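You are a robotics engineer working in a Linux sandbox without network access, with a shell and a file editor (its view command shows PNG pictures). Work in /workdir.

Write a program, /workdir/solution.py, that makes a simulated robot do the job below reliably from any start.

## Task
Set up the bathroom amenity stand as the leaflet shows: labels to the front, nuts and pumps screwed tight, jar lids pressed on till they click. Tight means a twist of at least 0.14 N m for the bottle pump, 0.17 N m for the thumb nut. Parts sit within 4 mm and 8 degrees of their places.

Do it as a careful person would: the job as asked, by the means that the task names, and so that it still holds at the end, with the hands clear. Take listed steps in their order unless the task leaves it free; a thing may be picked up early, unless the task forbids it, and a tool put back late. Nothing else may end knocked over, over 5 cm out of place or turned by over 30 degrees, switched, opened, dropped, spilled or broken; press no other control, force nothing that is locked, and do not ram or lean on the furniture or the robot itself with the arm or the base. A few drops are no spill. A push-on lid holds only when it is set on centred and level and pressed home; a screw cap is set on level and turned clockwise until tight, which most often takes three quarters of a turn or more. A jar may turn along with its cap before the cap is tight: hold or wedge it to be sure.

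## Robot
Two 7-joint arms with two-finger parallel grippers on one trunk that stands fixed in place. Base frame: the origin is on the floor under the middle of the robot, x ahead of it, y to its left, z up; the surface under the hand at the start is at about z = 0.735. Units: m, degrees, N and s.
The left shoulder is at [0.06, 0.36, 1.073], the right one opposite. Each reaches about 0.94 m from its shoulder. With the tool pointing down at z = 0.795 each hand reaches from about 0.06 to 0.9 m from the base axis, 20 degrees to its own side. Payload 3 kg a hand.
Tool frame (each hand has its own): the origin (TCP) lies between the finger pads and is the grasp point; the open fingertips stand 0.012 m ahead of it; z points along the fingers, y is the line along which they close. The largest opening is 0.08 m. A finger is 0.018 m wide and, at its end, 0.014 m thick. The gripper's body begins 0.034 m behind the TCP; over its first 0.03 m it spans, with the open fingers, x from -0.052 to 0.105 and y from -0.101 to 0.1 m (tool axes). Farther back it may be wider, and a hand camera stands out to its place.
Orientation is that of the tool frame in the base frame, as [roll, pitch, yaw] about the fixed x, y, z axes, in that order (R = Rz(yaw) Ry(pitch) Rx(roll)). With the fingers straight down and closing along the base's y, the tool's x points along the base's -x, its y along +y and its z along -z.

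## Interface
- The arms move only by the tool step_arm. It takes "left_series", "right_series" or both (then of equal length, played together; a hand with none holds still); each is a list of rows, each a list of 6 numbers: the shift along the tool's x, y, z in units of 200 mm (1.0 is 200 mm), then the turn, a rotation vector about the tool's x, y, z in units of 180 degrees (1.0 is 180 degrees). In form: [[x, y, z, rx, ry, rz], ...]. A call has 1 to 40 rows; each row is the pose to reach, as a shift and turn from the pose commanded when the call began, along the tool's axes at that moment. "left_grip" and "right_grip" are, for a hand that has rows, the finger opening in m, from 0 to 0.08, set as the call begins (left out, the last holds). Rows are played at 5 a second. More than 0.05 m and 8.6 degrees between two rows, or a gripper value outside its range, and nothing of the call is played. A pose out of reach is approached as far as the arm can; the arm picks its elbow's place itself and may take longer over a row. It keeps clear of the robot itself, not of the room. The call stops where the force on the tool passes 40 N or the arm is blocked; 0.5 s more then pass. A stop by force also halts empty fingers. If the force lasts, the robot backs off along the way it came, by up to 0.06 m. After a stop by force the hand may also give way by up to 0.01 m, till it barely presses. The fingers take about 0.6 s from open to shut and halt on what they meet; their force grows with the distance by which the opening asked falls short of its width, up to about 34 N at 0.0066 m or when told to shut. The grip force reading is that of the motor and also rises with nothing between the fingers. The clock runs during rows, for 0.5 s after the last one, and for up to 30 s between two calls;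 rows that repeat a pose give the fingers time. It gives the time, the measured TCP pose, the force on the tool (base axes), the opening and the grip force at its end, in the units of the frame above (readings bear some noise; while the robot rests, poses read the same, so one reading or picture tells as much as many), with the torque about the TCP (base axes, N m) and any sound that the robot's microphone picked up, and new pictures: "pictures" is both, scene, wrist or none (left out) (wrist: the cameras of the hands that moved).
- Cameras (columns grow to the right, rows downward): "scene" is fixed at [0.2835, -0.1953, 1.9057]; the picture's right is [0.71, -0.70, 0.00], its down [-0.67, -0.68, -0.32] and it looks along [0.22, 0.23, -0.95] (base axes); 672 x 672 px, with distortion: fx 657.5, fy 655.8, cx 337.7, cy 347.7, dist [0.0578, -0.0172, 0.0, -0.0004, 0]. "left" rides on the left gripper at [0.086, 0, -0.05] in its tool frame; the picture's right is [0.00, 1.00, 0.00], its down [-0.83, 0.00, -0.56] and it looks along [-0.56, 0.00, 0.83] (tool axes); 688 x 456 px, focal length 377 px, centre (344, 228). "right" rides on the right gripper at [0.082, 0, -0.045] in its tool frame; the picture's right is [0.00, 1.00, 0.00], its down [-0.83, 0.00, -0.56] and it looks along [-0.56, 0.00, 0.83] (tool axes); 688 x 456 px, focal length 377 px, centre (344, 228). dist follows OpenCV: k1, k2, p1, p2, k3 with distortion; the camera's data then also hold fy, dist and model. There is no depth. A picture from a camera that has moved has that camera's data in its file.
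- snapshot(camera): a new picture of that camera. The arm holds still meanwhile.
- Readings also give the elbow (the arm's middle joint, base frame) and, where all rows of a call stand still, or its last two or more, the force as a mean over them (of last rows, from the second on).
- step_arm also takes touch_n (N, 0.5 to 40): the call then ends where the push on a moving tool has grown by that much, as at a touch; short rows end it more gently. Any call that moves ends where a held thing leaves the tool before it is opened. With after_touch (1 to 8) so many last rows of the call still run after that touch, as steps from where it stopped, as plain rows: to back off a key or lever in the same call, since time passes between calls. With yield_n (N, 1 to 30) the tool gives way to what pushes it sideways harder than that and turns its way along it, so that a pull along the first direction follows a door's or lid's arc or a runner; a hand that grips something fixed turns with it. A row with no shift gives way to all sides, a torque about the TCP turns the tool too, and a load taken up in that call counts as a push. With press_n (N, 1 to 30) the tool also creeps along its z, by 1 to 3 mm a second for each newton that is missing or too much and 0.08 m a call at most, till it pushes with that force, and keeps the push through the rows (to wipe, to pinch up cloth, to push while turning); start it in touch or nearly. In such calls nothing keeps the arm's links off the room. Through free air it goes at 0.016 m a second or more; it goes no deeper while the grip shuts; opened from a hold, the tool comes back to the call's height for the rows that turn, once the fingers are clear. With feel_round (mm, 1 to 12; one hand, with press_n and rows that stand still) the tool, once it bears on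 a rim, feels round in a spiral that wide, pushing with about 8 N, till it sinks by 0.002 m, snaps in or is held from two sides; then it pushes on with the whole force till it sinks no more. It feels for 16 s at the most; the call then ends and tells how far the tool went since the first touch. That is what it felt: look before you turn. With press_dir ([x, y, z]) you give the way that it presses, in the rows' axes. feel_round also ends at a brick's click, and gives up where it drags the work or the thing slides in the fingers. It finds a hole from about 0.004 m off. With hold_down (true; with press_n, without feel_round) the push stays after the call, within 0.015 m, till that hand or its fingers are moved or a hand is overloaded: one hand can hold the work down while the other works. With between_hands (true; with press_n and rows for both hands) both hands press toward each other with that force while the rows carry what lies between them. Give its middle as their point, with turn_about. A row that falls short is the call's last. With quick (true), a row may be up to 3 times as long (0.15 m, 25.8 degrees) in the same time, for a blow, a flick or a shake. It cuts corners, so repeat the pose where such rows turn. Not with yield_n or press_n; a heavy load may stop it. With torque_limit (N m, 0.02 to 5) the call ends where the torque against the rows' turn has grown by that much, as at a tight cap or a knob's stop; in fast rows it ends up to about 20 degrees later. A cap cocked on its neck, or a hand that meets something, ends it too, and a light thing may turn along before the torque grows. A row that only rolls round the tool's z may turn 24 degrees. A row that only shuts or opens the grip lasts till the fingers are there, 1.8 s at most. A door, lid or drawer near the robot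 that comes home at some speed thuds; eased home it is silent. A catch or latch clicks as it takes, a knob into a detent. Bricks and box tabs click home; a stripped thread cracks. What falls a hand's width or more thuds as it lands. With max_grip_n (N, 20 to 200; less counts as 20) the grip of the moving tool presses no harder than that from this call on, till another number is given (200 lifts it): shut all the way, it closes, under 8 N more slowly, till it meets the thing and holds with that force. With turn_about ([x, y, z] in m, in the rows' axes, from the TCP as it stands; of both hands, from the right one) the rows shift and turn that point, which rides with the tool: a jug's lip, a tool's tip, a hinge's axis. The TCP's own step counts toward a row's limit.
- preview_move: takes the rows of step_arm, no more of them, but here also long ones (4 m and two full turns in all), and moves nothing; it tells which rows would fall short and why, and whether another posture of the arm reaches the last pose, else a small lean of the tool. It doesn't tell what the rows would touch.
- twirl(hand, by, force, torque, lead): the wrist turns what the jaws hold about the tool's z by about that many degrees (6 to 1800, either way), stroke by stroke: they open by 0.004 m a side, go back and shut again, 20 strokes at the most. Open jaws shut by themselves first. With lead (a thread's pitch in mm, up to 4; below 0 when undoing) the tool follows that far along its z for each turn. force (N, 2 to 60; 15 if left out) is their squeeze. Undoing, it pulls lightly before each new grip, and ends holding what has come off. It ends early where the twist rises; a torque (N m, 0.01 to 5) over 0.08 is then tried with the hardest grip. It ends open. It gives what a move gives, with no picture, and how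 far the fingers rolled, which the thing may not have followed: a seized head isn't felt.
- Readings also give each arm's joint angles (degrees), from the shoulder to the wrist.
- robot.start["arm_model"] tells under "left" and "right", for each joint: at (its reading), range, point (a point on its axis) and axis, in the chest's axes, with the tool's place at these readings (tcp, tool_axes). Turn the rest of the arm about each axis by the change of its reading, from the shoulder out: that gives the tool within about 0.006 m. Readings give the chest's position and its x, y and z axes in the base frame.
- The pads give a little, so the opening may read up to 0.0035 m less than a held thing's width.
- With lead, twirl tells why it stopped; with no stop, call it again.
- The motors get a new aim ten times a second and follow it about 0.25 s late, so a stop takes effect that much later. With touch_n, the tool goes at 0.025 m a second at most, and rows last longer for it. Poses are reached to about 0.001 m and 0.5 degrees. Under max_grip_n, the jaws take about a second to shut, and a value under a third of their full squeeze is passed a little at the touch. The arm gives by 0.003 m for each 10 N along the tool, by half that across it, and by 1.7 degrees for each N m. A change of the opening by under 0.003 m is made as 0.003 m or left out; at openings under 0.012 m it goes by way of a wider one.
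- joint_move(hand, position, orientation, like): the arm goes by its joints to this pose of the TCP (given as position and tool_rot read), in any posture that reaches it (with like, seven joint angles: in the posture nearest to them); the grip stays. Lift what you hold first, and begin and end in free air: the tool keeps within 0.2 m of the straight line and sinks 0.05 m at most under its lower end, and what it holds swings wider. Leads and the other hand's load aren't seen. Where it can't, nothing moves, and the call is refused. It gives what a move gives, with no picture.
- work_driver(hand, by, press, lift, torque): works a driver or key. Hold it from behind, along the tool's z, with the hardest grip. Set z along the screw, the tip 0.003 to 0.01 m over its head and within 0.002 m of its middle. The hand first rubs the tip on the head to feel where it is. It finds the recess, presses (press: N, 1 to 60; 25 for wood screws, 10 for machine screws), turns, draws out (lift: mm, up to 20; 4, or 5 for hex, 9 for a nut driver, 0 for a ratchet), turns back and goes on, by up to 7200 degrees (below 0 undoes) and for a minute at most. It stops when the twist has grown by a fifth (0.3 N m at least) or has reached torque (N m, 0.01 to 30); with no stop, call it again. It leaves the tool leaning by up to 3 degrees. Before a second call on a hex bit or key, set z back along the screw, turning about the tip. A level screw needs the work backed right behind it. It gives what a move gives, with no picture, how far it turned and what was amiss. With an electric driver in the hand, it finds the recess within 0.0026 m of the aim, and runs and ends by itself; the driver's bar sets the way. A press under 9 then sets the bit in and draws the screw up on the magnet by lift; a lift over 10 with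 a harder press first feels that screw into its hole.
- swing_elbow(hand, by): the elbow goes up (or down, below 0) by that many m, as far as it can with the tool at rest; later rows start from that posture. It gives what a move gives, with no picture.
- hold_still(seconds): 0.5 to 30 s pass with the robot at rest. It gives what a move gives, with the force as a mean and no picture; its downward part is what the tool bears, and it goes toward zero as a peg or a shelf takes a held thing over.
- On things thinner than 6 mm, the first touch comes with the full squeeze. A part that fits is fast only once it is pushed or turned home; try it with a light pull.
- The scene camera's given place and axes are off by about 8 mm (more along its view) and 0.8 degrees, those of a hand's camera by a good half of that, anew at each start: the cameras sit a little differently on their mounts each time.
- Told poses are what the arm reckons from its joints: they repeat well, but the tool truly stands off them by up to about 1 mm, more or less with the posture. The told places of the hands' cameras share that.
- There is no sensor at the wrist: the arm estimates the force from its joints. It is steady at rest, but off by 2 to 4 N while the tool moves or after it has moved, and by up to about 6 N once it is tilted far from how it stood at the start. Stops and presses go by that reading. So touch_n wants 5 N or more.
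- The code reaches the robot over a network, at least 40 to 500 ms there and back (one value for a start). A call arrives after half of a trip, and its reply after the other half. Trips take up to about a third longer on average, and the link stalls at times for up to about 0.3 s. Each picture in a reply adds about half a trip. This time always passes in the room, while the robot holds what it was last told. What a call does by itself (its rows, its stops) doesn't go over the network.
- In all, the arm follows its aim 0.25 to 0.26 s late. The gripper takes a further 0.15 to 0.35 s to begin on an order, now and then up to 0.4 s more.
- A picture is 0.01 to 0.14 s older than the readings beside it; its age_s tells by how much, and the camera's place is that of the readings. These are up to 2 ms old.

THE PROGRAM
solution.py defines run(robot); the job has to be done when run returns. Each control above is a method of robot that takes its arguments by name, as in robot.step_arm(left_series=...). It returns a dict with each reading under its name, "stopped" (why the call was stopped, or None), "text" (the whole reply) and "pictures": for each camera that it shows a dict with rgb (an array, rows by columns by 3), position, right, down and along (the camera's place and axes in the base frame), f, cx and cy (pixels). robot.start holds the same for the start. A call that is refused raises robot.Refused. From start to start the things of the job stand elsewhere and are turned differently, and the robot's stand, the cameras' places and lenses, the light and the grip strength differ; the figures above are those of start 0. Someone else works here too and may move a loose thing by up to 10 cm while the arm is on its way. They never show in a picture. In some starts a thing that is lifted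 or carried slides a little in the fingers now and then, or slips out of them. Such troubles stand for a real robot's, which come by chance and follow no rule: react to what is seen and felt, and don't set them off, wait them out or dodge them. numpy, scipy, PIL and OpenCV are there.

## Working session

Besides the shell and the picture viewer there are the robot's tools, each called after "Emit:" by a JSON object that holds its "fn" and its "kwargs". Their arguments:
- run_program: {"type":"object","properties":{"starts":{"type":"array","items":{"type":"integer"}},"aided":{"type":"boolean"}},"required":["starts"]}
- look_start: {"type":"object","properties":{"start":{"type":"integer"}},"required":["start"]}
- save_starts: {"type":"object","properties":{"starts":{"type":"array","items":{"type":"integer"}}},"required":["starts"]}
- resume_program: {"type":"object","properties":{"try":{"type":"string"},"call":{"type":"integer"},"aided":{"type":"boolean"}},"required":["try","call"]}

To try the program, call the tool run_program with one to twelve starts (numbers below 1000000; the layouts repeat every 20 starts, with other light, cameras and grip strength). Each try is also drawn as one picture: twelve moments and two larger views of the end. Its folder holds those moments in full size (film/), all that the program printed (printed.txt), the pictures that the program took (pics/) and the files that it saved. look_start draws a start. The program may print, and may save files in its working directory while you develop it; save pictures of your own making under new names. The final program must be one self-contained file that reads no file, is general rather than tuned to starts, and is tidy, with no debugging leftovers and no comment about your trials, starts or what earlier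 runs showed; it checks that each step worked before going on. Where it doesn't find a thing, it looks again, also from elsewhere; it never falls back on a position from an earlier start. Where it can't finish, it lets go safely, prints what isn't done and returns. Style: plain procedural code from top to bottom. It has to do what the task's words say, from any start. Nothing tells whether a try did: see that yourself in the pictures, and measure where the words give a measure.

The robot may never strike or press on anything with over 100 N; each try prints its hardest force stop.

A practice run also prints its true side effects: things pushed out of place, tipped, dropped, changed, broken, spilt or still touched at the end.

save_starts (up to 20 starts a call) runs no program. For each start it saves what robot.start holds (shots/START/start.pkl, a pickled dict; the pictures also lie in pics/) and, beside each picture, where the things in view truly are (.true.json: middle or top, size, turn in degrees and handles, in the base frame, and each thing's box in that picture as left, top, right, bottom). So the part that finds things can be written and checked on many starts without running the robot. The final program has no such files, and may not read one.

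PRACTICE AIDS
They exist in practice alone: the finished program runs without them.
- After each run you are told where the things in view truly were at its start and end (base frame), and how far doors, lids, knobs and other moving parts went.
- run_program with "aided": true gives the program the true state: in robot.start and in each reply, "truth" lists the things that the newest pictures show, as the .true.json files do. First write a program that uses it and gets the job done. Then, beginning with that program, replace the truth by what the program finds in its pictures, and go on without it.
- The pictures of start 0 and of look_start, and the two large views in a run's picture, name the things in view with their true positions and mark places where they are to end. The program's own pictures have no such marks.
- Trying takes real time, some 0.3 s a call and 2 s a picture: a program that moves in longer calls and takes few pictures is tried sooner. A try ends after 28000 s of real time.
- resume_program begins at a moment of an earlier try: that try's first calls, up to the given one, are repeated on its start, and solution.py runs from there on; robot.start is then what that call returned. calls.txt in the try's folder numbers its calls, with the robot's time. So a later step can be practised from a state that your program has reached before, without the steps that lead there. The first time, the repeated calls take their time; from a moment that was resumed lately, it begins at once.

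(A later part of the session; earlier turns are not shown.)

```bash
cd /workdir; cat src/d_vision.py
```

```text
# ---------------------------------------------------------------- finding the parts

# Each colour is a stroke in the plane of log(red / green) and log(green / blue): its two ends and
# its width, then the mean and spread of the log of its brightness.
COLOURS = {
    "white": ((0.0, 0.07), (0.08, 0.19), 0.04, 4.85, 0.35),
    "black": ((-0.02, 0.0), (0.12, 0.25), 0.07, 3.05, 0.35),
    "orange": ((0.56, 0.75), (0.72, 1.25), 0.08, 3.9, 0.5),
    "green": ((-0.2, 0.55), (-0.8, 0.48), 0.09, 3.8, 0.5),
    "purple": ((0.33, -0.15), (0.34, -0.6), 0.08, 4.0, 0.5),
    "blue": ((-0.15, -0.16), (-0.36, -0.28), 0.06, 4.2, 0.4),
    "pink": ((0.47, 0.03), (0.53, 0.22), 0.07, 4.3, 0.4),
    "teal": ((-0.3, 0.13), (-1.05, 0.02), 0.08, 3.8, 0.45),
    "brass": ((0.25, 1.1), (0.45, 1.6), 0.12, 4.0, 0.55),
    "tan": ((0.3, 0.66), (0.45, 0.8), 0.06, 4.5, 0.45),
    "yellow": ((0.09, 0.65), (0.18, 0.97), 0.05, 4.55, 0.45),
    "wood": ((0.13, 0.33), (0.26, 0.52), 0.04, 4.6, 0.5),
    "table": ((-0.1, -0.01), (-0.19, -0.08), 0.035, 4.6, 0.45),
    "slate": ((-0.07, 0.0), (-0.01, 0.05), 0.035, 4.2, 0.45),
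}
SHAPE_DATA = {}


def shape_data(kind):
    """Points on a kind's skin with their normals, areas and paint, and its middle and size."""
    if kind not in SHAPE_DATA:
        solids, random = KINDS[kind]["solids"], np.random.default_rng(0)
        hulls = [ConvexHull(solid) for solid in solids]
        faces = np.vstack([solid[hull.simplices] for solid, hull in zip(solids, hulls)])
        normals = np.vstack([hull.equations[:, :3] for hull in hulls])
        areas = np.cumsum(norm(np.cross(faces[:, 1] - faces[:, 0], faces[:, 2] - faces[:, 0])))
        chosen = np.searchsorted(areas, (np.arange(220) + 0.5) / 220 * areas[-1])
        points = (random.dirichlet([1, 1, 1], 220)[..., None] * faces[chosen]).sum(1)
        normals = normals[chosen]
        label = (points >= LABEL[0] - 0.1).all(1) & (points <= LABEL[2] + 0.1).all(1) & (kind == "bottle")
        white = label | (points[:, 2] < -0.5) | ((normals[:, 2] > 0.9) & (kind == "jar")
                                                 & (norm(points[:, :2]) < 18.5))
        middle = points[points[:, 2] > -0.5].mean(0) * UP
        SHAPE_DATA[kind] = dict(points=points, normals=normals, white=white, middle=middle,
                                size=norm(points[points[:, 2] > -0.5] - middle).max())
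    return SHAPE_DATA[kind]


def middle_of(kind, place):
    return moved(place, shape_data(kind)["middle"][None])[..., 0, :]


def colour_map(view, colour):
    """How likely each point of the half-size picture is to have this colour."""
    if "colours" not in view:
        small = cv2.resize(view["rgb"], None, fx=0.5, fy=0.5, interpolation=cv2.INTER_AREA)
        level = np.log(small * arms[view["hand"]]["gain"] + 6)
        tint, light, odds = level[..., :2] - level[..., 1:], level.mean(2), {}
        for name, (one, two, width, mean, spread) in COLOURS.items():
            way = np.subtract(two, one)
            off = tint - one - np.clip((tint - one) @ way / (way @ way), 0, 1)[..., None] * way
            square = dot(off, off) / width ** 2 + ((light - mean) / spread) ** 2
            odds[name] = (1 + square / 6) ** -4.5 / (width * (norm(way) + 2.5 * width) * spread)
        total = sum(odds.values()) + 0.05
        view["colours"] = {name: (odd / total).astype(np.float32) for name, odd in odds.items()}
    return view["colours"][colour]


def outline(view, kind, place, screen):
    """Points of the thing that should lie on edges in the view, with the edges' normals there."""
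    camera = camera_pose(view)
    seen_from, eye = inv(camera) @ place, camera[:3, 3]
    if middle_of(kind, seen_from)[2] < 30:
        return np.zeros((0, 3)), np.zeros((0, 2)), 1
    loops = []
    for solid in KINDS[kind]["solids"]:
        spots = pixels(view, moved(seen_from, solid)).astype(np.float32)
        loops.append(solid[cv2.convexHull(spots, returnPoints=False)[:, 0]])
    covers = [pixels(view, moved(seen_from, loop)) for loop in loops]
    loops += [line for line, facing in KINDS[kind]["lines"]
              if unit(inv(seen_from)[:3, 3] - line.mean(0)) @ facing > 0.25]
    points, normals = [], []
    for index, loop in enumerate(loops):
        loop = np.vstack([loop, loop[:1]])
        spots = pixels(view, moved(seen_from, loop))
        run = np.r_[0, np.cumsum(norm(np.diff(spots, axis=0)) + 1e-6)]
        marks = np.arange(0.5, run[-1], max(3, run[-1] / 150))
        side = np.searchsorted(run, marks) - 1
        part = ((marks - run[side]) / np.diff(run)[side])[:, None]
        found = loop[side] + part * (loop[side + 1] - loop[side])
        bare = np.ones(len(found), bool)
        for number, cover in enumerate(covers):
            if number != index < len(covers):
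                inward = unit(np.roll(cover, -1, 0) - cover)[:, ::-1] * [-1, 1]
                bare &= dot(pixels(view, moved(seen_from, found))[:, None] - cover, inward).min(1) < -1
        points.append(found[bare])
        normals.append((unit(spots[side + 1] - spots[side])[:, ::-1] * [1, -1])[bare])
    points, normals = np.vstack(points), np.vstack(normals)
    shown = in_picture(view, pixels(view, moved(seen_from, points)))
    shown &= ~hidden(moved(place, points), eye, screen)
    return points[shown], normals[shown], max(len(points), 1)


def edge_matches(view, kind, place, screen, reach):
    """For each point of the outline: how far the picture's nearest edge lies off, and how strong it is."""
    points, normals, count = outline(view, kind, place, screen)
    if len(points) < 8:
        return None
    if "root" not in view:
        view["root"] = 12 * np.sqrt(view["rgb"] * arms[view["hand"]]["gain"] + 2)
    local = moved(inv(camera_pose(view)) @ place, points)
    offsets, change = slopes(view["root"], pixels(view, local), normals, reach)
    offset, height = peaks(offsets, norm(change) * np.exp(-0.5 * (offsets / (1.2 * reach)) ** 2))
    return dict(points=points, local=local, normals=normals, offset=offset, height=height,
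                share=len(points) / count)


def fit_pose(name, place, views, reaches, sigma=(20, 20, 20, 20, 20, 20), anchor=None):
    """Moves the thing's outline on to the edges in the views.

    sigma tells how far it is likely to move along and about the axes of anchor.
    """
    kind, change = things[name]["kind"], np.zeros(6)
    anchor = pose(*middle_of(kind, place)) if anchor is None else anchor
    offset, stiffness = inv(anchor) @ place, 1 / np.square(sigma, dtype=float)
    blocks = [screens(view, name) for view in views]
    for reach in reaches:
        rows, gaps_px, weights = [], [], []
        for view, screen in zip(views, blocks):
            match = edge_matches(view, kind, place, screen, reach)
            if match is None:
                continue
            local, normals = match["local"], match["normals"]
            pull = view["focal"] / local[:, 2:] * np.c_[normals, -dot(normals, local[:, :2]) / local[:, 2]]
            pull = pull @ (inv(anchor) @ camera_pose(view))[:3, :3].T
            arm = moved(inv(anchor) @ place, match["points"]) - change[:3]
            rows.append(np.c_[pull, np.radians(np.cross(arm, pull))])
            gaps_px.append(match["offset"])
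            weights.append(np.clip(match["height"] / 4 - 0.5, 0, 1) * min(1, 60 / len(local)))
        if not rows:
            break
        rows, gaps_px, weights, step = np.vstack(rows), np.hstack(gaps_px), np.hstack(weights), np.zeros(6)
        for scale in (reach, reach / 2, reach / 3, reach / 4):
            weight = weights / (1 + ((gaps_px - rows @ step) / scale) ** 2) / (0.5 + 0.25 * reach) ** 2
            step = np.linalg.solve(rows.T * weight @ rows + np.diag(stiffness),
                                   rows.T @ (weight * gaps_px) - stiffness * change)
        change = change + step
        place = anchor @ nudge(change) @ offset
    return place


def agreement(name, place, view):
    """How well the view bears out this pose, from 0 to 1, and what share of the thing it shows."""
    kind, screen = things[name]["kind"], screens(view, name)
    match = edge_matches(view, kind, place, screen, 3)
    if match is None:
        return 0.0, 0.0
    edges = np.mean(np.clip(match["height"] / 3 - 0.6, 0, 1) * (np.abs(match["offset"]) < 1.3))
    data, camera = shape_data(kind), camera_pose(view)
    skin = moved(place, data["points"])
    spots = pixels(view, moved(inv(camera), skin))
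    weight = np.maximum(dot(data["normals"] @ place[:3, :3].T, unit(camera[:3, 3] - skin)), 0) ** 2
    weight *= in_picture(view, spots) & ~hidden(skin, camera[:3, 3], screen)
    own, white = (sample(colour_map(view, colour), spots / 2) for colour in (things[name]["colour"], "white"))
    paint = weight @ np.where(data["white"], 1 - own, own) / (weight.sum() + 1e-6)
    return edges * min(1.0, 0.25 + paint), match["share"]


def support(name, place, views):
    """The agreement of several views, each counted by the share of the thing that it shows."""
    marks = np.array([agreement(name, place, view) for view in views])
    return marks[:, 0] @ marks[:, 1] / max(marks[:, 1].sum(), 0.6)


def levelled(kind, place, limit):
    """The pose tipped to the nearest way in which the thing rests, if that is within the limit."""
    for rest in [np.eye(4)] + KINDS[kind]["rests"]:
        top = place[:3, :3] @ rest[2, :3]
        if len(KINDS[kind]["yaws"]) > 2 and abs(rest[2, 2]) < 0.5:
            top = unit(UP - place[:3, 2] * (place[2, 2] - rest[2, 2]))
        if angle(top, UP) < limit:
            middle = pose(*middle_of(kind, place))
            tip = angle(top, UP) * unit(np.cross(top, UP))
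            return middle @ nudge(np.r_[0, 0, 0, tip]) @ inv(middle) @ place
    return None


def lowest(kind, place):
    return moved(place, np.vstack(KINDS[kind]["solids"]))[:, 2].min()


def height_over_ground(kind, place):
    """How far the thing's underside is above the fixed top or holder that would bear it."""
    points = np.vstack(KINDS[kind]["solids"])
    points = moved(place, points[points[:, 2] > -0.5])
    sole = points[points[:, 2] < points[:, 2].min() + 0.5]
    sole = sole + np.linspace(0, 1, 15)[:, None, None] * (sole.mean(0) - sole)
    tops = [middle[2, 3] + half[2] for middle, half, corner in TOPS[:2] + FIXTURES[4:]
            if distances(bundle([(middle, half * [1, 1, 99], corner)]), sole.reshape(-1, 3)).min() < -2]
    return min(points[:, 2].min() - np.array(tops + [0]), key=abs)


def refine(name, place, views, reaches=(8, 6, 4, 3, 2)):
    """Fits the pose both freely and as resting flat; gives the better mark and its pose."""
    kind = things[name]["kind"]
    free = fit_pose(name, place, views, reaches)
    choices = [(0.0, free)]
    for start, again in ((place, reaches), (free, (4, 3, 2))):
        flat = levelled(kind, start, 14)
        if flat is not None:
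            drop = height_over_ground(kind, flat)
            grounded = abs(drop) < 7
            flat = fit_pose(name, shifted(flat, -UP * drop * grounded), views, again,
                            (20, 20, 0.2 if grounded else 3, 0.05, 0.05, 20))
            choices.append((0.06 if grounded else 0.03, flat))
    marks = [support(name, choice, views) + bonus + 0.06 * (choice[2, 2] > 0.9) - misfit(name, choice)
             for bonus, choice in choices]
    return max(marks), choices[np.argmax(marks)][1]


def colour_seeds(name, views, near, count):
    """Points, as low and high corner give the region, at which the views show the thing's colour."""
    kind, (low, high) = things[name]["kind"], near
    size = min(shape_data(kind)["size"], 40)
    grid = np.mgrid[low[0]:high[0]:7.0, low[1]:high[1]:7.0, 8:120:10.0].reshape(3, -1).T
    grid = grid[(grid[:, 2] < 70) | (kind in ("pump", "bar", "nut"))]
    grid = grid[(distances(bundle(WALLS), grid).min(0) > -15) & (grid[:, 0] > -375)]
    votes, voters = np.zeros(len(grid)), np.zeros(len(grid))
    for view in views:
        local = moved(inv(camera_pose(view)), grid)
        spots, chart = pixels(view, local), colour_map(view, things[name]["colour"])
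        shown = in_picture(view, spots) & (norm(local) < 560) & (local[:, 2] > 60)
        shown[shown] = ~hidden(grid[shown], camera_pose(view)[:3, 3], above_tops(screens(view, name)))
        if not shown.any():
            continue
        radius = 0.5 * size * view["focal"] / np.median(local[shown, 2])
        blob = cv2.GaussianBlur(chart, (0, 0), 0.45 * radius) - cv2.GaussianBlur(chart, (0, 0), 1.3 * radius)
        values = np.zeros(len(grid))
        for part in np.array_split(np.flatnonzero(shown), len(grid) // 30000 + 1):
            values[part] = sample(blob, spots[part] / 2) if len(part) else 0
        votes, voters = votes + values, voters + shown
    votes /= voters + 0.7
    others = part_blocks([name])
    seeds = []
    for index in np.argsort(-votes)[:3000]:
        if len(seeds) == count or votes[index] < 0.04:
            break
        if all(norm(grid[index] - seed) > 0.9 * size for seed in seeds) and \
                (not others or distances(bundle(others), grid[index][None]).min() > 0):
            seeds.append(grid[index])
    return seeds


def colour_poses(name, seed, views):
    """Poses round the seed in which the thing best covers its colour in the views, best first."""
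    kind, random = things[name]["kind"], np.random.default_rng(1)
    data, patches = shape_data(kind), []
    for view in views:
        camera = camera_pose(view)
        local = moved(inv(camera), seed[None])[0]
        half = (data["size"] + 25) * view["focal"] * norm(local) / local[2] ** 2
        corner, pitch = pixels(view, local) - half, half / 24
        spots = corner + pitch * np.mgrid[:49, :49][::-1].transpose(1, 2, 0).reshape(-1, 2)
        rays = unit(np.c_[(spots - view["centre"]) / view["focal"], np.ones(len(spots))])
        fronts = moved(camera, rays * (norm(local) - min(data["size"], 30)))
        shown = in_picture(view, spots) & ~hidden(fronts, camera[:3, 3], above_tops(screens(view, name)))
        own, white = (sample(colour_map(view, colour), spots / 2) for colour in (things[name]["colour"], "white"))
        patch = np.c_[own - 0.3, 0.7 * white - 0.7 * own] * shown[:, None]
        patches.append((view, inv(camera), corner, pitch, patch.reshape(49, 49, 2).astype(np.float32)))

    def cover(places):
        total = np.zeros(len(places))
        for view, inverse, corner, pitch, patch in patches:
            seen_from = (inverse @ places).astype(np.float32)
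            points = moved(seen_from, data["points"].astype(np.float32))
            facing = -dot(data["normals"].astype(np.float32) @ seen_from[:, :3, :3].transpose(0, 2, 1), unit(points))
            values = sample(patch, (pixels(view, points) - corner) / pitch)
            total += dot(np.maximum(facing, 0), np.where(data["white"], values[..., 1], values[..., 0]))
        lowest = moved(places, data["points"])[..., 2].min(1)
        return total / len(patches) / 55 - np.maximum(-lowest - 1, 0) / 40

    centred = pose(*-data["middle"])
    round_thing = len(KINDS[kind]["yaws"]) > 2
    starts = [pose(*seed, yaw) @ rest @ centred
              for index, rest in enumerate([np.eye(4)] + KINDS[kind]["rests"])
              for yaw in range(0, 360 if kind in ("bottle", "pump") or index else 180, 30)[:2 if round_thing and not index else 12]]
    places = np.array(starts)
    for shift, yaw, tilt, keep in ((8, 10, 3, 24), (5, 9, 7, 12), (3, 6, 6, 8), (2, 4, 4, 6), (1.3, 3, 3, 6)):
        steps = random.normal(size=(len(places), 600 // len(places), 6)) * [shift, shift, shift, tilt, tilt, yaw]
        steps[..., :2] *= max(1, data["size"] / 45)
        steps[:, 0] = 0
        middles = frame(np.tile(np.eye(3), (len(places), 1, 1)), middle_of(kind, places))[:, None]
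        trials = middles @ nudge(steps.reshape(-1, 6)).reshape(*steps.shape[:2], 4, 4) @ inv(middles) @ places[:, None]
        marks = cover(trials.reshape(-1, 4, 4)).reshape(steps.shape[:2])
        order = np.argsort(-marks.max(1))[:keep]
        places = trials[order, marks.argmax(1)[order]]
    return places


def best_views(views, point, name, count=4):
    """The views that show this point best."""
    def merit(view):
        camera = camera_pose(view)
        local = moved(inv(camera), point[None])
        around = point + np.mgrid[-1:2, -1:2, 0:2].reshape(3, -1).T * [18, 18, 12]
        shown = in_picture(view, pixels(view, moved(inv(camera), around)))
        return (shown & ~hidden(around, camera[:3, 3], screens(view, name))).mean() * 300 / (norm(local[0]) + 100)

    ranked = sorted(((merit(view), index) for index, view in enumerate(views)), reverse=True)
    return [views[index] for mark, index in ranked[:count] if mark > 0.2]


def search(name, views, near, hints=()):
    """The pose that the views bear out best, among the hints and in the region, and its mark."""
    best = (0.0, None)
    for hint in hints:
        chosen = best_views(views, middle_of(things[name]["kind"], hint), name)
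        if chosen:
            best = max(best, refine(name, hint, chosen), key=lambda found: found[0])
    for seed in colour_seeds(name, views, near, 5) if best[0] < 0.6 else []:
        chosen = best_views(views, seed, name)
        for place in colour_poses(name, seed, chosen) if chosen else []:
            best = max(best, refine(name, place, chosen), key=lambda found: found[0])
        if best[0] > 0.75:
            break
    return best


def misfit(name, place):
    """A deduction for a pose in which the thing floats or sits inside something else."""
    data, others = shape_data(things[name]["kind"]), part_blocks([name, things[name]["base"]])
    skin = moved(place, data["points"])
    core = moved(place, (data["points"] + data["middle"]) / 2)
    sunk = -distances(bundle(TOPS[:2] + WALLS[:3]), skin).min()
    shared = (distances(bundle(others), core).min(0) < 0).mean() if others else 0
    afloat = distances(bundle(TOPS + FIXTURES + part_blocks([name])), skin).min()
    return np.clip((sunk - 4) / 30, 0, 0.5) + np.clip((afloat - 5) / 30, 0, 0.5) + shared


def face_label(name, place, views):
    """Turns a bottle's pose so that its label is where the views have it; tells if they leave no doubt."""
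    grid = np.mgrid[-22:-21, -14:15:7, 27:60:8].reshape(3, -1).T.astype(float)
    odds = np.zeros(4)
    for view in views:
        camera, screen = camera_pose(view), screens(view, name)
        for side in range(4):
            turned = place @ pose(yaw=90 * side)
            points = moved(turned, grid)
            spots = pixels(view, moved(inv(camera), points))
            shown = in_picture(view, spots) & ~hidden(points, camera[:3, 3], screen)
            facing = -turned[:3, 0] @ unit(camera[:3, 3] - points.mean(0))
            if facing > 0.15 and shown.sum() > 5:
                own, white = (np.mean(sample(colour_map(view, colour), spots[shown] / 2))
                              for colour in (things[name]["colour"], "white"))
                odds[side] += min(1, 3 * facing) * np.sqrt(shown.mean()) * (0.2 + white - 1.5 * own)
    first, second = np.argsort(-odds)[:2]
    log("label", name, odds)  # DEV
    return place @ pose(yaw=90 * first), odds[first] - odds[second] > 0.35
```

```bash
cd /workdir; cat dev/off.py dev/t_plan.py dev/t_why.py dev/allplan.sh; ls runs; cat dev/fake.py | head -60
```

```text
import sys,pickle,cv2,json,glob,numpy as np,importlib.util,os
os.chdir('/tmp')
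sys.path[:0]=['/workdir/dev']
from mont import mont
def code(*parts):
    src=''.join(open(f).read() for p in parts for f in sorted(glob.glob(f'/workdir/src/{p}*.py')))+open('/workdir/src/z_dev.py').read()
    f=f'/tmp/sol{os.getpid()}.py'; open(f,'w').write(src); spec=importlib.util.spec_from_file_location('sol',f); m=importlib.util.module_from_spec(spec); spec.loader.exec_module(m); return m
def load(S,run):
    d=pickle.load(open(f'/workdir/runs/{run}/views.pkl','rb')); S.arms.clear(); S.arms.update(d['arms']); S.things.clear(); S.things.update(d['things'])
    for v in d['views']:
        v.setdefault('load',(None,None)); v['raw']=cv2.imdecode(v['png'],1); v['rgb']=cv2.GaussianBlur(v['raw'].astype(np.float32),(0,0),0.7)
    return d['views']
NAMES={'tooth mug':'mug','cotton bud jar':'jar_b','cotton pad jar':'jar_p','soap dish':'dish','shampoo bottle':'bottle_o','shower gel bottle':'bottle_g','body lotion bottle':'bottle_p','thumb nut':'nut','soap bar':'soap','small sign':'sign','locking bar':'bar','bottle pump':'pump','jar lid':'lid'}
MID=dict(mug=39,jar=26,dish=12,bottle=51,nut=8.5,soap=13,sign=37,bar=4,pump=-18,lid=8.75)
def truth(s):
    T={}
    for f in sorted(glob.glob(f'/workdir/shots/{s%20}/pics/*.true.json')):
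        for o in json.load(open(f))['things']:
            if o['name'] in NAMES: T[(o['name'],tuple(o['centre']))]=o
    bar=[k[1] for k in T if k[0]=='locking bar']; pm=[k[1] for k in T if k[0]=='small sign']
    o0=np.r_[np.array(bar[0][:2])-[.155,0] if bar else np.array(pm[0][:2])-[.035,-.405],.735]
    L=[(NAMES[k[0]],(np.array(k[1])-o0)*1e3+([5,0,0] if 'pump' in k[0] else 0),o['yaw']+90,o['tilt']) for k,o in T.items() if k[0]!='jar lid']
    return L+[('lid',np.array([-60,y,17.75]),0,0) for y in(-245,-320)]
from off import *
import time
S=code('a','b','c','d','e'); S.log=lambda *a:None
def world(s):
    A,T,S.WALLS[3]=pickle.load(open(f'/workdir/dev/world{s}.pkl','rb')); S.arms.clear(); S.arms.update(A); S.things.clear(); S.things.update(T)
    for a in A.values(): a['failed']=[]
    S.link['rooms']={}
    for t in T.values(): t['moves']=0
    for k in('nut','pump','lid','mug'):
        N=sorted([n for n in T if T[n]['kind']==k],key=lambda n:T[n]['goal'][1,3]); P=sorted([T[n]['pose'] for n in N],key=lambda p:p[1,3])
        for n,p in zip(N,P): T[n]['pose']=p
if __name__=='__main__':
  for s in map(int,sys.argv[1:]):
    world(s); o=[]; T0=time.time()
    for n,park in [('locking bar',True)]+[(n,False) for n in S.things]:
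        for k in range(4):
            t0=time.time()
            try: m=S.plan_move(n,park)
            except RuntimeError as e: o.append(f'{n} FAIL {e} ({time.time()-t0:.0f}s)'); S.things[n]['pose']=S.things[n]['goal']; break
            a=S.angle((S.things[n]['pose']@m['grip'])[:3,2],-S.UP); b=S.angle((m['target']@m['grip'])[:3,2],-S.UP)
            if not m['final'] or m['cost']>3: o.append(f"{n[:9]}/{n[-3:]} {m['hand'][0]}{'' if m['final'] else 'R'} {m['cost']:.1f} {a:.0f}>{b:.0f}"+(f" ({time.time()-t0:.0f}s)" if time.time()-t0>5 else ''))
            S.things[n]['pose']=S.things[n]['goal'] if m['final'] else m['target']
            S.things[n]['moves']+=1
            if m['final'] or park: break
    print(s,S.arms['left']['stand'][:2,3].round(),round(time.time()-T0),'; '.join(o),flush=True)
from t_plan import *
from collections import Counter
np.set_printoptions(precision=1,suppress=True,linewidth=200)
def why(hand,name,place,grip,width,slack=2.5):
    tool=place@grip
    if not np.isfinite(S.reach_cost(hand,tool[None])[0]):
        p=S.posture(hand,tool); return 'strain'+(' span' if p['span']>700 else '')
    labels=['table','board','slab']+['post']*2+['stud']*2+['rack','holder','sup','sup']+['partition','rwall','bwall','leaflet']+[n for n,t in S.things.items() if t['pose'] is not None and n!=name for _ in S.KINDS[t['kind']]['blocks']]+['idle']+['own']*9
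    B=S.obstacles(hand,[name],S.blocks_of(name,place)); body=S.hand_points(min(80,width+2*slack))
    for back in(0,15,35,60,105,160):
        st=S.shifted(tool,back*S.way_out(tool)); g=S.gaps(hand,st,body,B)
        if g.min()<0:
            i=g.argmin(); d=S.distances(B,S.moved(st,body[0]))[i]-body[1]; j=d.argmin()
            return f'{labels[i]}:'+('arm' if d[j]>g[i]+1e-6 else {0.7:'finger',2:'palm',5:'cuff'}[body[1][j]]), round(g[i],1), back
    return 'ok'
def hist(hand,name,place,askew=False):
    C=Counter(); best={}
    for g,w,c in S.KINDS[S.things[name]['kind']]['grips']:
        for t,_ in (S.ASKEW if askew else S.ASKEW[:1]):
            r=why(hand,name,place,g@t,w); k=r if isinstance(r,str) else r[0]; C[k]+=1
            if not isinstance(r,str): best[k]=max(best.get(k,(-99,)),r[1:])
    print(hand,name,S.as_step(place),[(k,n,best.get(k,'')) for k,n in C.most_common()])
def upto(n):
    for m in S.things:
        if m==n: break
        S.things[m]['pose']=S.things[m]['goal']
if __name__=='__main__':
    world(0); n='locking bar'; hist('left',n,S.things[n]['pose']); hist('left',n,S.free_places(n)[0])
    n='shampoo bottle'; hist('left',n,S.things[n]['pose'])
    n='soap dish'; upto(n); hist('right',n,S.things[n]['goal'])
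    world(5); n='shampoo pump'; upto(n); hist('left',n,S.things[n]['pose']); hist('left',n,S.seats(n)[0])
    n='right mug'; upto(n); hist('right',n,S.things[n]['pose']); print([(m,S.as_step(t['pose'])) for m,t in S.things.items() if 'mug' in m])
(OMP_NUM_THREADS=1 timeout 560 python3 t_plan.py 0 2 5 6 1 3 8 > /tmp/d1.txt 2>&1 &  OMP_NUM_THREADS=1 timeout 560 python3 t_plan.py 7 10 11 13 16 17 19 15 > /tmp/d2.txt 2>&1; wait); cat /tmp/d1.txt /tmp/d2.txt
002_start0
003_start14
004_start14
005_start14
006_start14
007_start14
007_start34
007_start54
008_start100
008_start102
008_start105
008_start106
008_start107
008_start108
008_start110
008_start111
008_start113
008_start115
008_start117
008_start119
009_start101
009_start103
009_start108
009_start116
"""kinematic stand-in for the robot, to catch plain errors offline"""
import numpy as np,pickle,copy
from scipy.spatial.transform import Rotation as Rot
class Fake:
    class Refused(Exception): pass
    def __init__(s,n):
        s.start=pickle.load(open(f'/workdir/shots/{n}/start.pkl','rb')); s.r=copy.copy(s.start); s.t=0
    def step_arm(s,**k):
        r=s.r=dict(s.r); r['stopped']=None; r['text']=''
        for h in('left','right'):
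            if h+'_series' in k:
                rows=np.array(k[h+'_series']); assert 1<=len(rows)<=40
                P=np.vstack([np.zeros(6),rows]); RR=Rot.from_rotvec(P[:,3:]*np.pi)
                assert (np.linalg.norm(np.diff(P[:,:3],axis=0),axis=1)*.2).max()<=.05,'shift'
                d=(RR[:-1].inv()*RR[1:]).as_rotvec(degrees=True)
                assert np.linalg.norm(d,axis=1).max()<=(24 if abs(d[:,:2]).max()<1e-6 else 8.6),'turn'
                R=Rot.from_euler('xyz',r[h+'_tool_rot'],degrees=True)
                r[h+'_position']=list(np.array(r[h+'_position'])+R.apply(rows[-1,:3]*.2)); r[h+'_tool_rot']=list((R*RR[-1]).as_euler('xyz',degrees=True))
                if h+'_grip' in k: r[h+'_gripper_width']=k[h+'_grip']
                s.t+=len(rows)*.2+.8; r['time_s']=round(s.t,1)
        return r
```

```bash
cd /workdir; cat dev/t_world.py; sed -n 1,40p dev/t_det.py; grep -v "^ *$" runs/006_start14/printed.txt | cut -c1-260 | tail -42
```

```text
"""detect all parts in the survey runs once, keep the worlds for planner tests"""
from t_det import *
import t_det
KEY={'bottle_o':'shampoo bottle','bottle_g':'shower gel bottle','bottle_p':'body lotion bottle'}
W0=S.WALLS[3]
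for s in map(int,sys.argv[1:]):
    V=prep(sorted(glob.glob(f'/workdir/runs/00[89]_start{s}'))[-1].split('/')[-1]); S.WALLS[3]=W0; S.find_leaflet(V[23:24] if len(V)<30 else V[1:6]+V[20:25]); V=V[:23] if len(V)<30 else V
    S.things.clear()
    for n,k,c,g,b in S.PARTS: S.things[n]=dict(kind=k,colour=c,pose=None,base=None,goal=S.pose(*g))
    for n in sorted(S.things,key=lambda n:S.things[n]['colour']=='white'):
        k=S.things[n]['kind']; m,p=S.search(n,V,((-380,-610),(400,600)),S.HOLDERS.get(k,[]))
        if k=='bottle': p,sure=S.face_label(n,p,S.best_views(V,S.middle_of(k,p),n,8))
        S.things[n]['pose']=p
    pickle.dump((S.arms,S.things,S.WALLS[3]),open(f'/workdir/dev/world{s%20}.pkl','wb'))
from off import *
import time
S=code('a','b','c','d'); S.log=lambda *a:None
PARTS=[('bottle_o','orange'),('bottle_g','green'),('bottle_p','purple'),('jar_p','pink'),('jar_b','blue'),('soap','yellow'),('sign','teal'),('lid_1','tan'),('lid_2','tan'),('nut_1','brass'),('nut_2','brass'),('pump_1','black'),('pump_2','black'),('pump_3','black'),('bar','white'),('mug_1','white'),('mug_2','white'),('dish','white')]
def prep(run):
    V=load(S,run)
    for h in S.arms:
        S.arms[h].setdefault('gain',np.ones(3,np.float32))
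        if run<'009': S.balance_white(h,[v for v in V[:13] if v['hand']==h])
        elif run<'010':
            W=[v for v in V[1:] if v['hand']==h]; S.arms[h]['stand']=S.pose(*S.arms[h]['stand'][:2,3],735); S.arms[h]['mount']=np.eye(4)
            S.calibrate(h,W[:5]+W[15:],(20,16,12,8,5,3,2,2))
    return V
def draw(v,names=None):
    im=np.clip(v['raw']*1.2,0,255).astype(np.uint8)
    for n,t in S.things.items():
        if t['pose'] is None or (names and n not in names): continue
        P,N,_=S.outline(v,t['kind'],t['pose'],S.screens(v,n))
        for u in S.pixels(v,S.moved(S.inv(S.camera_pose(v))@t['pose'],P)): cv2.circle(im,(int(round(u[0])),int(round(u[1]))),0,(255,0,0),1)
    return im
if __name__=='__main__':
  for s in map(int,sys.argv[1:]):
    V=prep(glob.glob(f'/workdir/runs/00[89]_start{s}')[-1].split('/')[-1]); V=V[:23] if len(V)<30 else V; T=truth(s)
    for n,c in PARTS: S.things[n]=dict(kind=n.split('_')[0],colour=c,pose=None,base=None)
    o=[];t0=time.time()
    for n,c in PARTS:
        k=n.split('_')[0]; H={'bar':[S.pose(155,0,21)],'sign':[S.pose(35,-405,9,90)],'pump':[S.pose(145,y,90) for y in (261,323,385)]}.get(k,[])
        m,p=S.search(n,V,((-380,-610),(400,600)),H)
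        if k=='bottle' and p is not None:
            p,sure=S.face_label(n,p,S.best_views(V,S.middle_of(k,p),n,8)); o+=[] if sure else ['UNSURE']
        if m>.3: S.things[n]['pose']=p
        k=n.split('_')[0]
        if p is None: o.append(f'{n} NONE'); continue
        ctr=S.moved(p,np.array([[0,0,MID[k]]]))[0]; d,q=min((np.linalg.norm(x[1]-ctr),i) for i,x in enumerate(T) if n.startswith(x[0])); q=T[q]
        tilt=S.angle(p[:3,2],S.UP); dy=(np.degrees(np.arctan2(p[1,0],p[0,0]))-q[2]+180)%360-180
        bad=d>4 or abs(tilt-q[3])>4 or (k=='bottle' and q[3]<30 and abs(dy)>5)
        if bad or m<.75: o.append(f'{n} {m:.2f}'+(f' BAD(d{d:.0f} t{tilt:.0f}/{q[3]} y{dy:.0f} at {ctr.round()})' if bad else ''))
    print(s,round(time.time()-t0),'; '.join(o),flush=True)
def crop(v,n,size=230,zoom=None,show=True):
    t=S.things[n]; loc=S.moved(S.inv(S.camera_pose(v)),S.middle_of(t['kind'],t['pose'])[None])[0]; c=S.pixels(v,loc)
```

```bash
cd /workdir; ls runs/006_start14 runs/009_start101; for r in 004 005 006; do echo == $r; wc runs/${r}_start14/*.txt; done; cut -c1-330 runs/006_start14/log.txt 2>/dev/null | tail -32;  cut -c1-200 runs/006_start14/calls.txt | tail -12
```

```text
runs/006_start14:
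calls.txt
film
film.png
log.txt
pics
pics.pkl
printed.txt
solution.py

runs/009_start101:
calls.txt
film
film.png
log.txt
pics
post.txt
printed.txt
solution.py
views.pkl
== 004
  18   72  330 runs/004_start14/calls.txt
  39  559 3396 runs/004_start14/log.txt
  16   73  731 runs/004_start14/printed.txt
  73  704 4457 total
== 005
   55   220  1038 runs/005_start14/calls.txt
  118  1690  9750 runs/005_start14/log.txt
    0     0     0 runs/005_start14/printed.txt
  173  1910 10788 total
== 006
  172   688  3435 runs/006_start14/calls.txt
  190  4582 24642 runs/006_start14/log.txt
    0     0     0 runs/006_start14/printed.txt
  362  5270 28077 total
left result t 511.7 err [-0.3  0.1 -1. ] [ 0.2 -0.2 -0.1] None [-0.5, -0.5, 0.4] [27.4, 20.1, 11.0, 100.2, -4.7, 60.1, 40.0] 0.0405
left  t 512.9 err [ 0.4 -0.3  0.5] [ 0.   0.  -0.1] None [-1.3, -0.7, 1.0] [27.6, 23.1, 10.7, 102.7, -5.5, 54.7, 40.4] 0.0405
left  t 515.0 err [-1.2  0.8  0. ] [-0.1 -0.   0.1] None [-0.5, -0.8, 0.0] [10.5, 30.3, 4.4, 90.9, -2.5, 58.9, 15.6] 0.0454
left  t 516.5 err [-0.3  0.1 -0. ] [0.  0.  0.2] None [-1.3, 0.3, 0.3] [10.8, 37.5, 3.9, 93.2, -3.1, 49.5, 16.1] 0.0454
left  t 517.6 err [-0.2  0.2  0.2] [0.  0.  0.2] None [-1.4, 0.3, 0.3] [10.8, 37.5, 3.9, 93.2, -3.1, 49.5, 16.1] 0.0454
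left  t 519.9 err [0.7 0.  0.1] [ 0.   0.1 -0.4] None [-0.9, -0.6, 1.1] [10.9, 41.6, 3.8, 92.7, -3.4, 46.0, 15.8] 0.0454
left pump t 521.5 err [ 0.3  0.5 -0.2] [ 0.1 -0.1  0.2] None [-0.3, -0.8, 0.7] [11.1, 41.4, 3.5, 93.0, -3.5, 45.6, 16.5] 0.0295
left pump_up t 523.6 err [-0.6 -0.6  0. ] [ 0.1 -0.1  0.2] None [-0.3, -0.3, -0.3] [10.9, 30.4, 4.1, 90.7, -2.6, 58.9, 16.0] 0.0295
left  t 526.0 err [-0.4  0.8  0.5] [ 0.  -0.  -0.1] None [-1.1, 0.0, 0.0] [27.4, 38.7, 15.1, 78.1, -10.4, 64.6, 3.7] 0.0295
left  t 527.1 err [-0.9 -0.7 -0.3] [-0.01  0.14 -0.1 ] None [-0.8, -0.6, 0.9] [27.6, 40.0, 14.9, 79.0, -10.6, 62.4, 4.0] 0.0295
left pump_over t 528.2 err [-0.1 -0.1  0. ] [-0.01  0.14 -0.1 ] None [-0.7, -0.6, 0.6] [27.5, 40.1, 14.8, 78.9, -10.6, 62.4, 3.9] 0.0295
left  t 532.8 err [ 0.4  0.7 -0.3] [-0.01  0.14 -0.1 ] None [-1.2, -0.5, 0.8] [28.0, 45.6, 13.7, 80.9, -11.9, 55.0, 4.5] 0.0295
left  t 533.7 err [0.4 0.4 0.1] [ 0.24 -0.33 -0.1 ] None [-1.5, -0.4, -0.1] [28.2, 45.5, 13.5, 81.1, -12.2, 54.7, 4.8] 0.0295
left  t 534.8 err [-0.5 -0.3  1. ] [-0.08  0.06  0.4 ] None [-1.4, -0.3, 0.2] [28.1, 45.6, 13.6, 81.0, -11.8, 54.9, 5.1] 0.0295
left pump_hover t 535.9 err [-0.2 -0.4 -0.4] [-0.08  0.06 -0.1 ] None [-1.5, -0.3, 0.4] [28.1, 45.9, 13.7, 80.8, -11.9, 54.8, 4.6] 0.0295
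left pump_seat t 538.8 err [ 0.5 -0.2 12. ] [-0.08  0.06 -0.1 ] stopped in row 11 (left hand): the force on the tool changed by as much as was asked; the commanded pose now lies on the row's line, as far along as the tool got [-1.3, 0.6, 1.0] [28.2, 46.5, 13.6, 80.7, -12.0, 54.2, 4.7] 0.0295
    ["left joints allow a turn about the tool's z of: [170.0, -200.0]", 'stops so far: 1, the hardest at 41 N'] [0.0, 0.07, -0.04]
[ 0.6308 -0.0934  0.865 ] [180.0, 0.0, 80.0] 541.9 [-1.4, 0.1, 3.7]
    ["left joints allow a turn about the tool's z of: [110.0, -260.0]", 'stops so far: 1, the hardest at 41 N'] [0.17, 0.1, 0.1]
[ 0.6306 -0.0934  0.8646] [179.9, -0.2, 19.7] 545.0 [-1.2, 0.9, 4.2]
    ["left joints allow a turn about the tool's z of: [50.0, -320.0]", 'stops so far: 1, the hardest at 41 N'] [0.07, 0.15, -0.12]
[ 0.6306 -0.0933  0.8641] [-180.0, -0.2, -40.1] 548.0 [-0.9, -0.4, 2.8]
left  t 549.9 err [-0.1  0.1 -1.2] [0. 0. 0.] None [-0.7, 0.4, 0.2] [8.5, 55.0, 41.9, 79.4, -39.1, 60.1, -162.6] 0.0405
left  t 553.0 err [ 0.   0.  -0.3] [-0.09  0.21  0.2 ] None [-0.9, -0.1, 0.4] [18.1, 49.7, 27.4, 80.0, -24.7, 56.4, -78.8] 0.0405
left  t 556.3 err [0.4 0.4 0.2] [ 0. -0. -0.] None [-1.6, -0.6, 0.6] [29.6, 46.3, 11.6, 80.9, -10.4, 53.8, 3.8] 0.0405
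left  t 558.4 err [-0.3 -0.2  0.6] [ 0.09 -0.21  0.  ] None [0.2, 0.2, 3.0] [29.8, 46.3, 11.5, 81.0, -10.5, 53.7, 4.0] 0.0295
    ["left joints allow a turn about the tool's z of: [200.0, -170.0]", 'stops so far: 1, the hardest at 41 N', 'stopped in row 8 (left hand): the torque grew by the amount asked; the commanded pose is now the measured one'] [-0.06, 0.04, -0.01]
[ 0.6296 -0.094   0.8643] [179.6, -0.3, 109.3] 561.7 [-0.8, 0.7, 1.9]
left  t 563.6 err [0.1 0.1 0. ] [-0.03  0.09  0.  ] None [-1.0, 0.3, 0.5] [25.9, 47.0, 16.7, 80.8, -15.5, 54.5, -24.0] 0.0405
left after t 565.3 err [-0.4  0.1  0.1] [-0.03  0.09  0.  ] None [-2.2, -0.4, -1.0] [25.4, 42.2, 17.8, 80.0, -14.2, 60.0, -24.7] 0.0405
left  t 566.5 err [ 0.3  0.1 -0.3] [ 0.01 -0.32 -0.2 ] None [-0.7, -0.2, -0.1] [25.1, 39.1, 18.4, 78.4, -13.0, 64.3, -25.0] 0.0405
left result t 569.4 err [ 0.1 -0.  -0.2] [-0.2 -0.   0.1] None [-0.7, -0.7, 0.3] [28.9, 19.9, 9.2, 100.1, -3.4, 60.1, 39.4] 0.0405
161 541.9 s step_arm
162 545.0 s step_arm
163 548.0 s step_arm
164 549.9 s step_arm
165 553.0 s step_arm
166 556.3 s step_arm
167 558.4 s step_arm
168 561.7 s step_arm
169 563.6 s step_arm
170 565.3 s step_arm
171 566.5 s step_arm
172 569.4 s step_arm
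```

```bash
cd /workdir; ls runs/007_start14; grep -n "twirl\|torque\|heard\|crack\|twist" runs/00[57]_start14/log.txt | cut -c1-520 | head -24; grep -n "def \|twirl" runs/007_start14/solution.py | tail -12
```

```text
calls.txt
film
film.png
log.txt
pics
pics.pkl
printed.txt
solution.py
runs/007_start14/log.txt:95: # turn 270 ['stopped in row 4 (left hand): the torque grew by the amount asked; the commanded pose is now the measured one'] mz 0.06 f [-0.2, 1.5, 1.5] [0.6304, 0.0868, 0.8548] 176.1 t 193.3 real 229
runs/007_start14/log.txt:96: # twirl 0.3 ['fingers rolled: 120.0', 'strokes: 3'] mz -0.11 f [-0.3, 0.5, -0.3] [0.6306, 0.0872, 0.855] 96.5 t 210.8 real 255
runs/007_start14/log.txt:98: # twirl 0.6 ['fingers rolled: 120.0', 'strokes: 2'] mz -0.14 f [0.5, 0.0, 0.0] [0.6306, 0.0873, 0.8554] -23.6 t 220.3 real 271
runs/007_start14/log.txt:100: # twirl 1.5 ['fingers rolled: 120.0', 'strokes: 2'] mz -0.05 f [-0.8, 0.8, 0.4] [0.6304, 0.0871, 0.8559] -23.5 t 236.1 real 294
runs/007_start14/log.txt:137: # turn 270 ['stopped in row 3 (left hand): the torque grew by the amount asked; the commanded pose is now the measured one'] mz -0.05 f [-1.0, 0.4, -0.4] [0.6301, -0.093, 0.8559] -165.4 t 307.7 real 388
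runs/007_start14/log.txt:138: # twirl 0.3 ['fingers rolled: 12.0', 'strokes: 2', 'stopped: the twist at the wrist rose to the torque asked for'] mz -0.03 f [-1.2, -0.7, 0.7] [0.6305, -0.0926, 0.856] 174.9 t 319.9 real 405
runs/007_start14/log.txt:140: # twirl 0.6 ['fingers rolled: 120.0', 'strokes: 2'] mz -0.09 f [-1.2, -1.0, 0.4] [0.63, -0.0936, 0.8561] 55.1 t 330.6 real 425
runs/007_start14/log.txt:142: # twirl 1.5 ['fingers rolled: 120.0', 'strokes: 2'] mz -0.05 f [-0.9, -1.0, 0.9] [0.6281, -0.0906, 0.8563] -64.9 t 339.8 real 439
34:def T(r,h,*a):
36:def call(h,fn,*a,**k):
38:def mv(h,p,R,grip=None,**k):
40:def pick(h,p,R,w,tag,up=0.97):
43:def put(h,p,R,tag,pre=0.015,up=0.97,w=None,tol=0.003):
49:def rel(h,w):
51:def turn(h,deg,dz=0,rate=23.5,**k):
54:def allow(h):
57:def screw(h,lead,w,n,psi0):
64:def run(robot):
87:            call('left','twirl','twirl',tq,hand='left',by=120,force=15,torque=tq,lead=1.0); go('left',*pose('left'),pictures='wrist',tag='nut_tq')
97:            call('left','twirl','twirl',tq,hand='left',by=120,force=15,torque=tq,lead=3.0); go('left',*pose('left'),pictures='wrist',tag='pump_tq')
```

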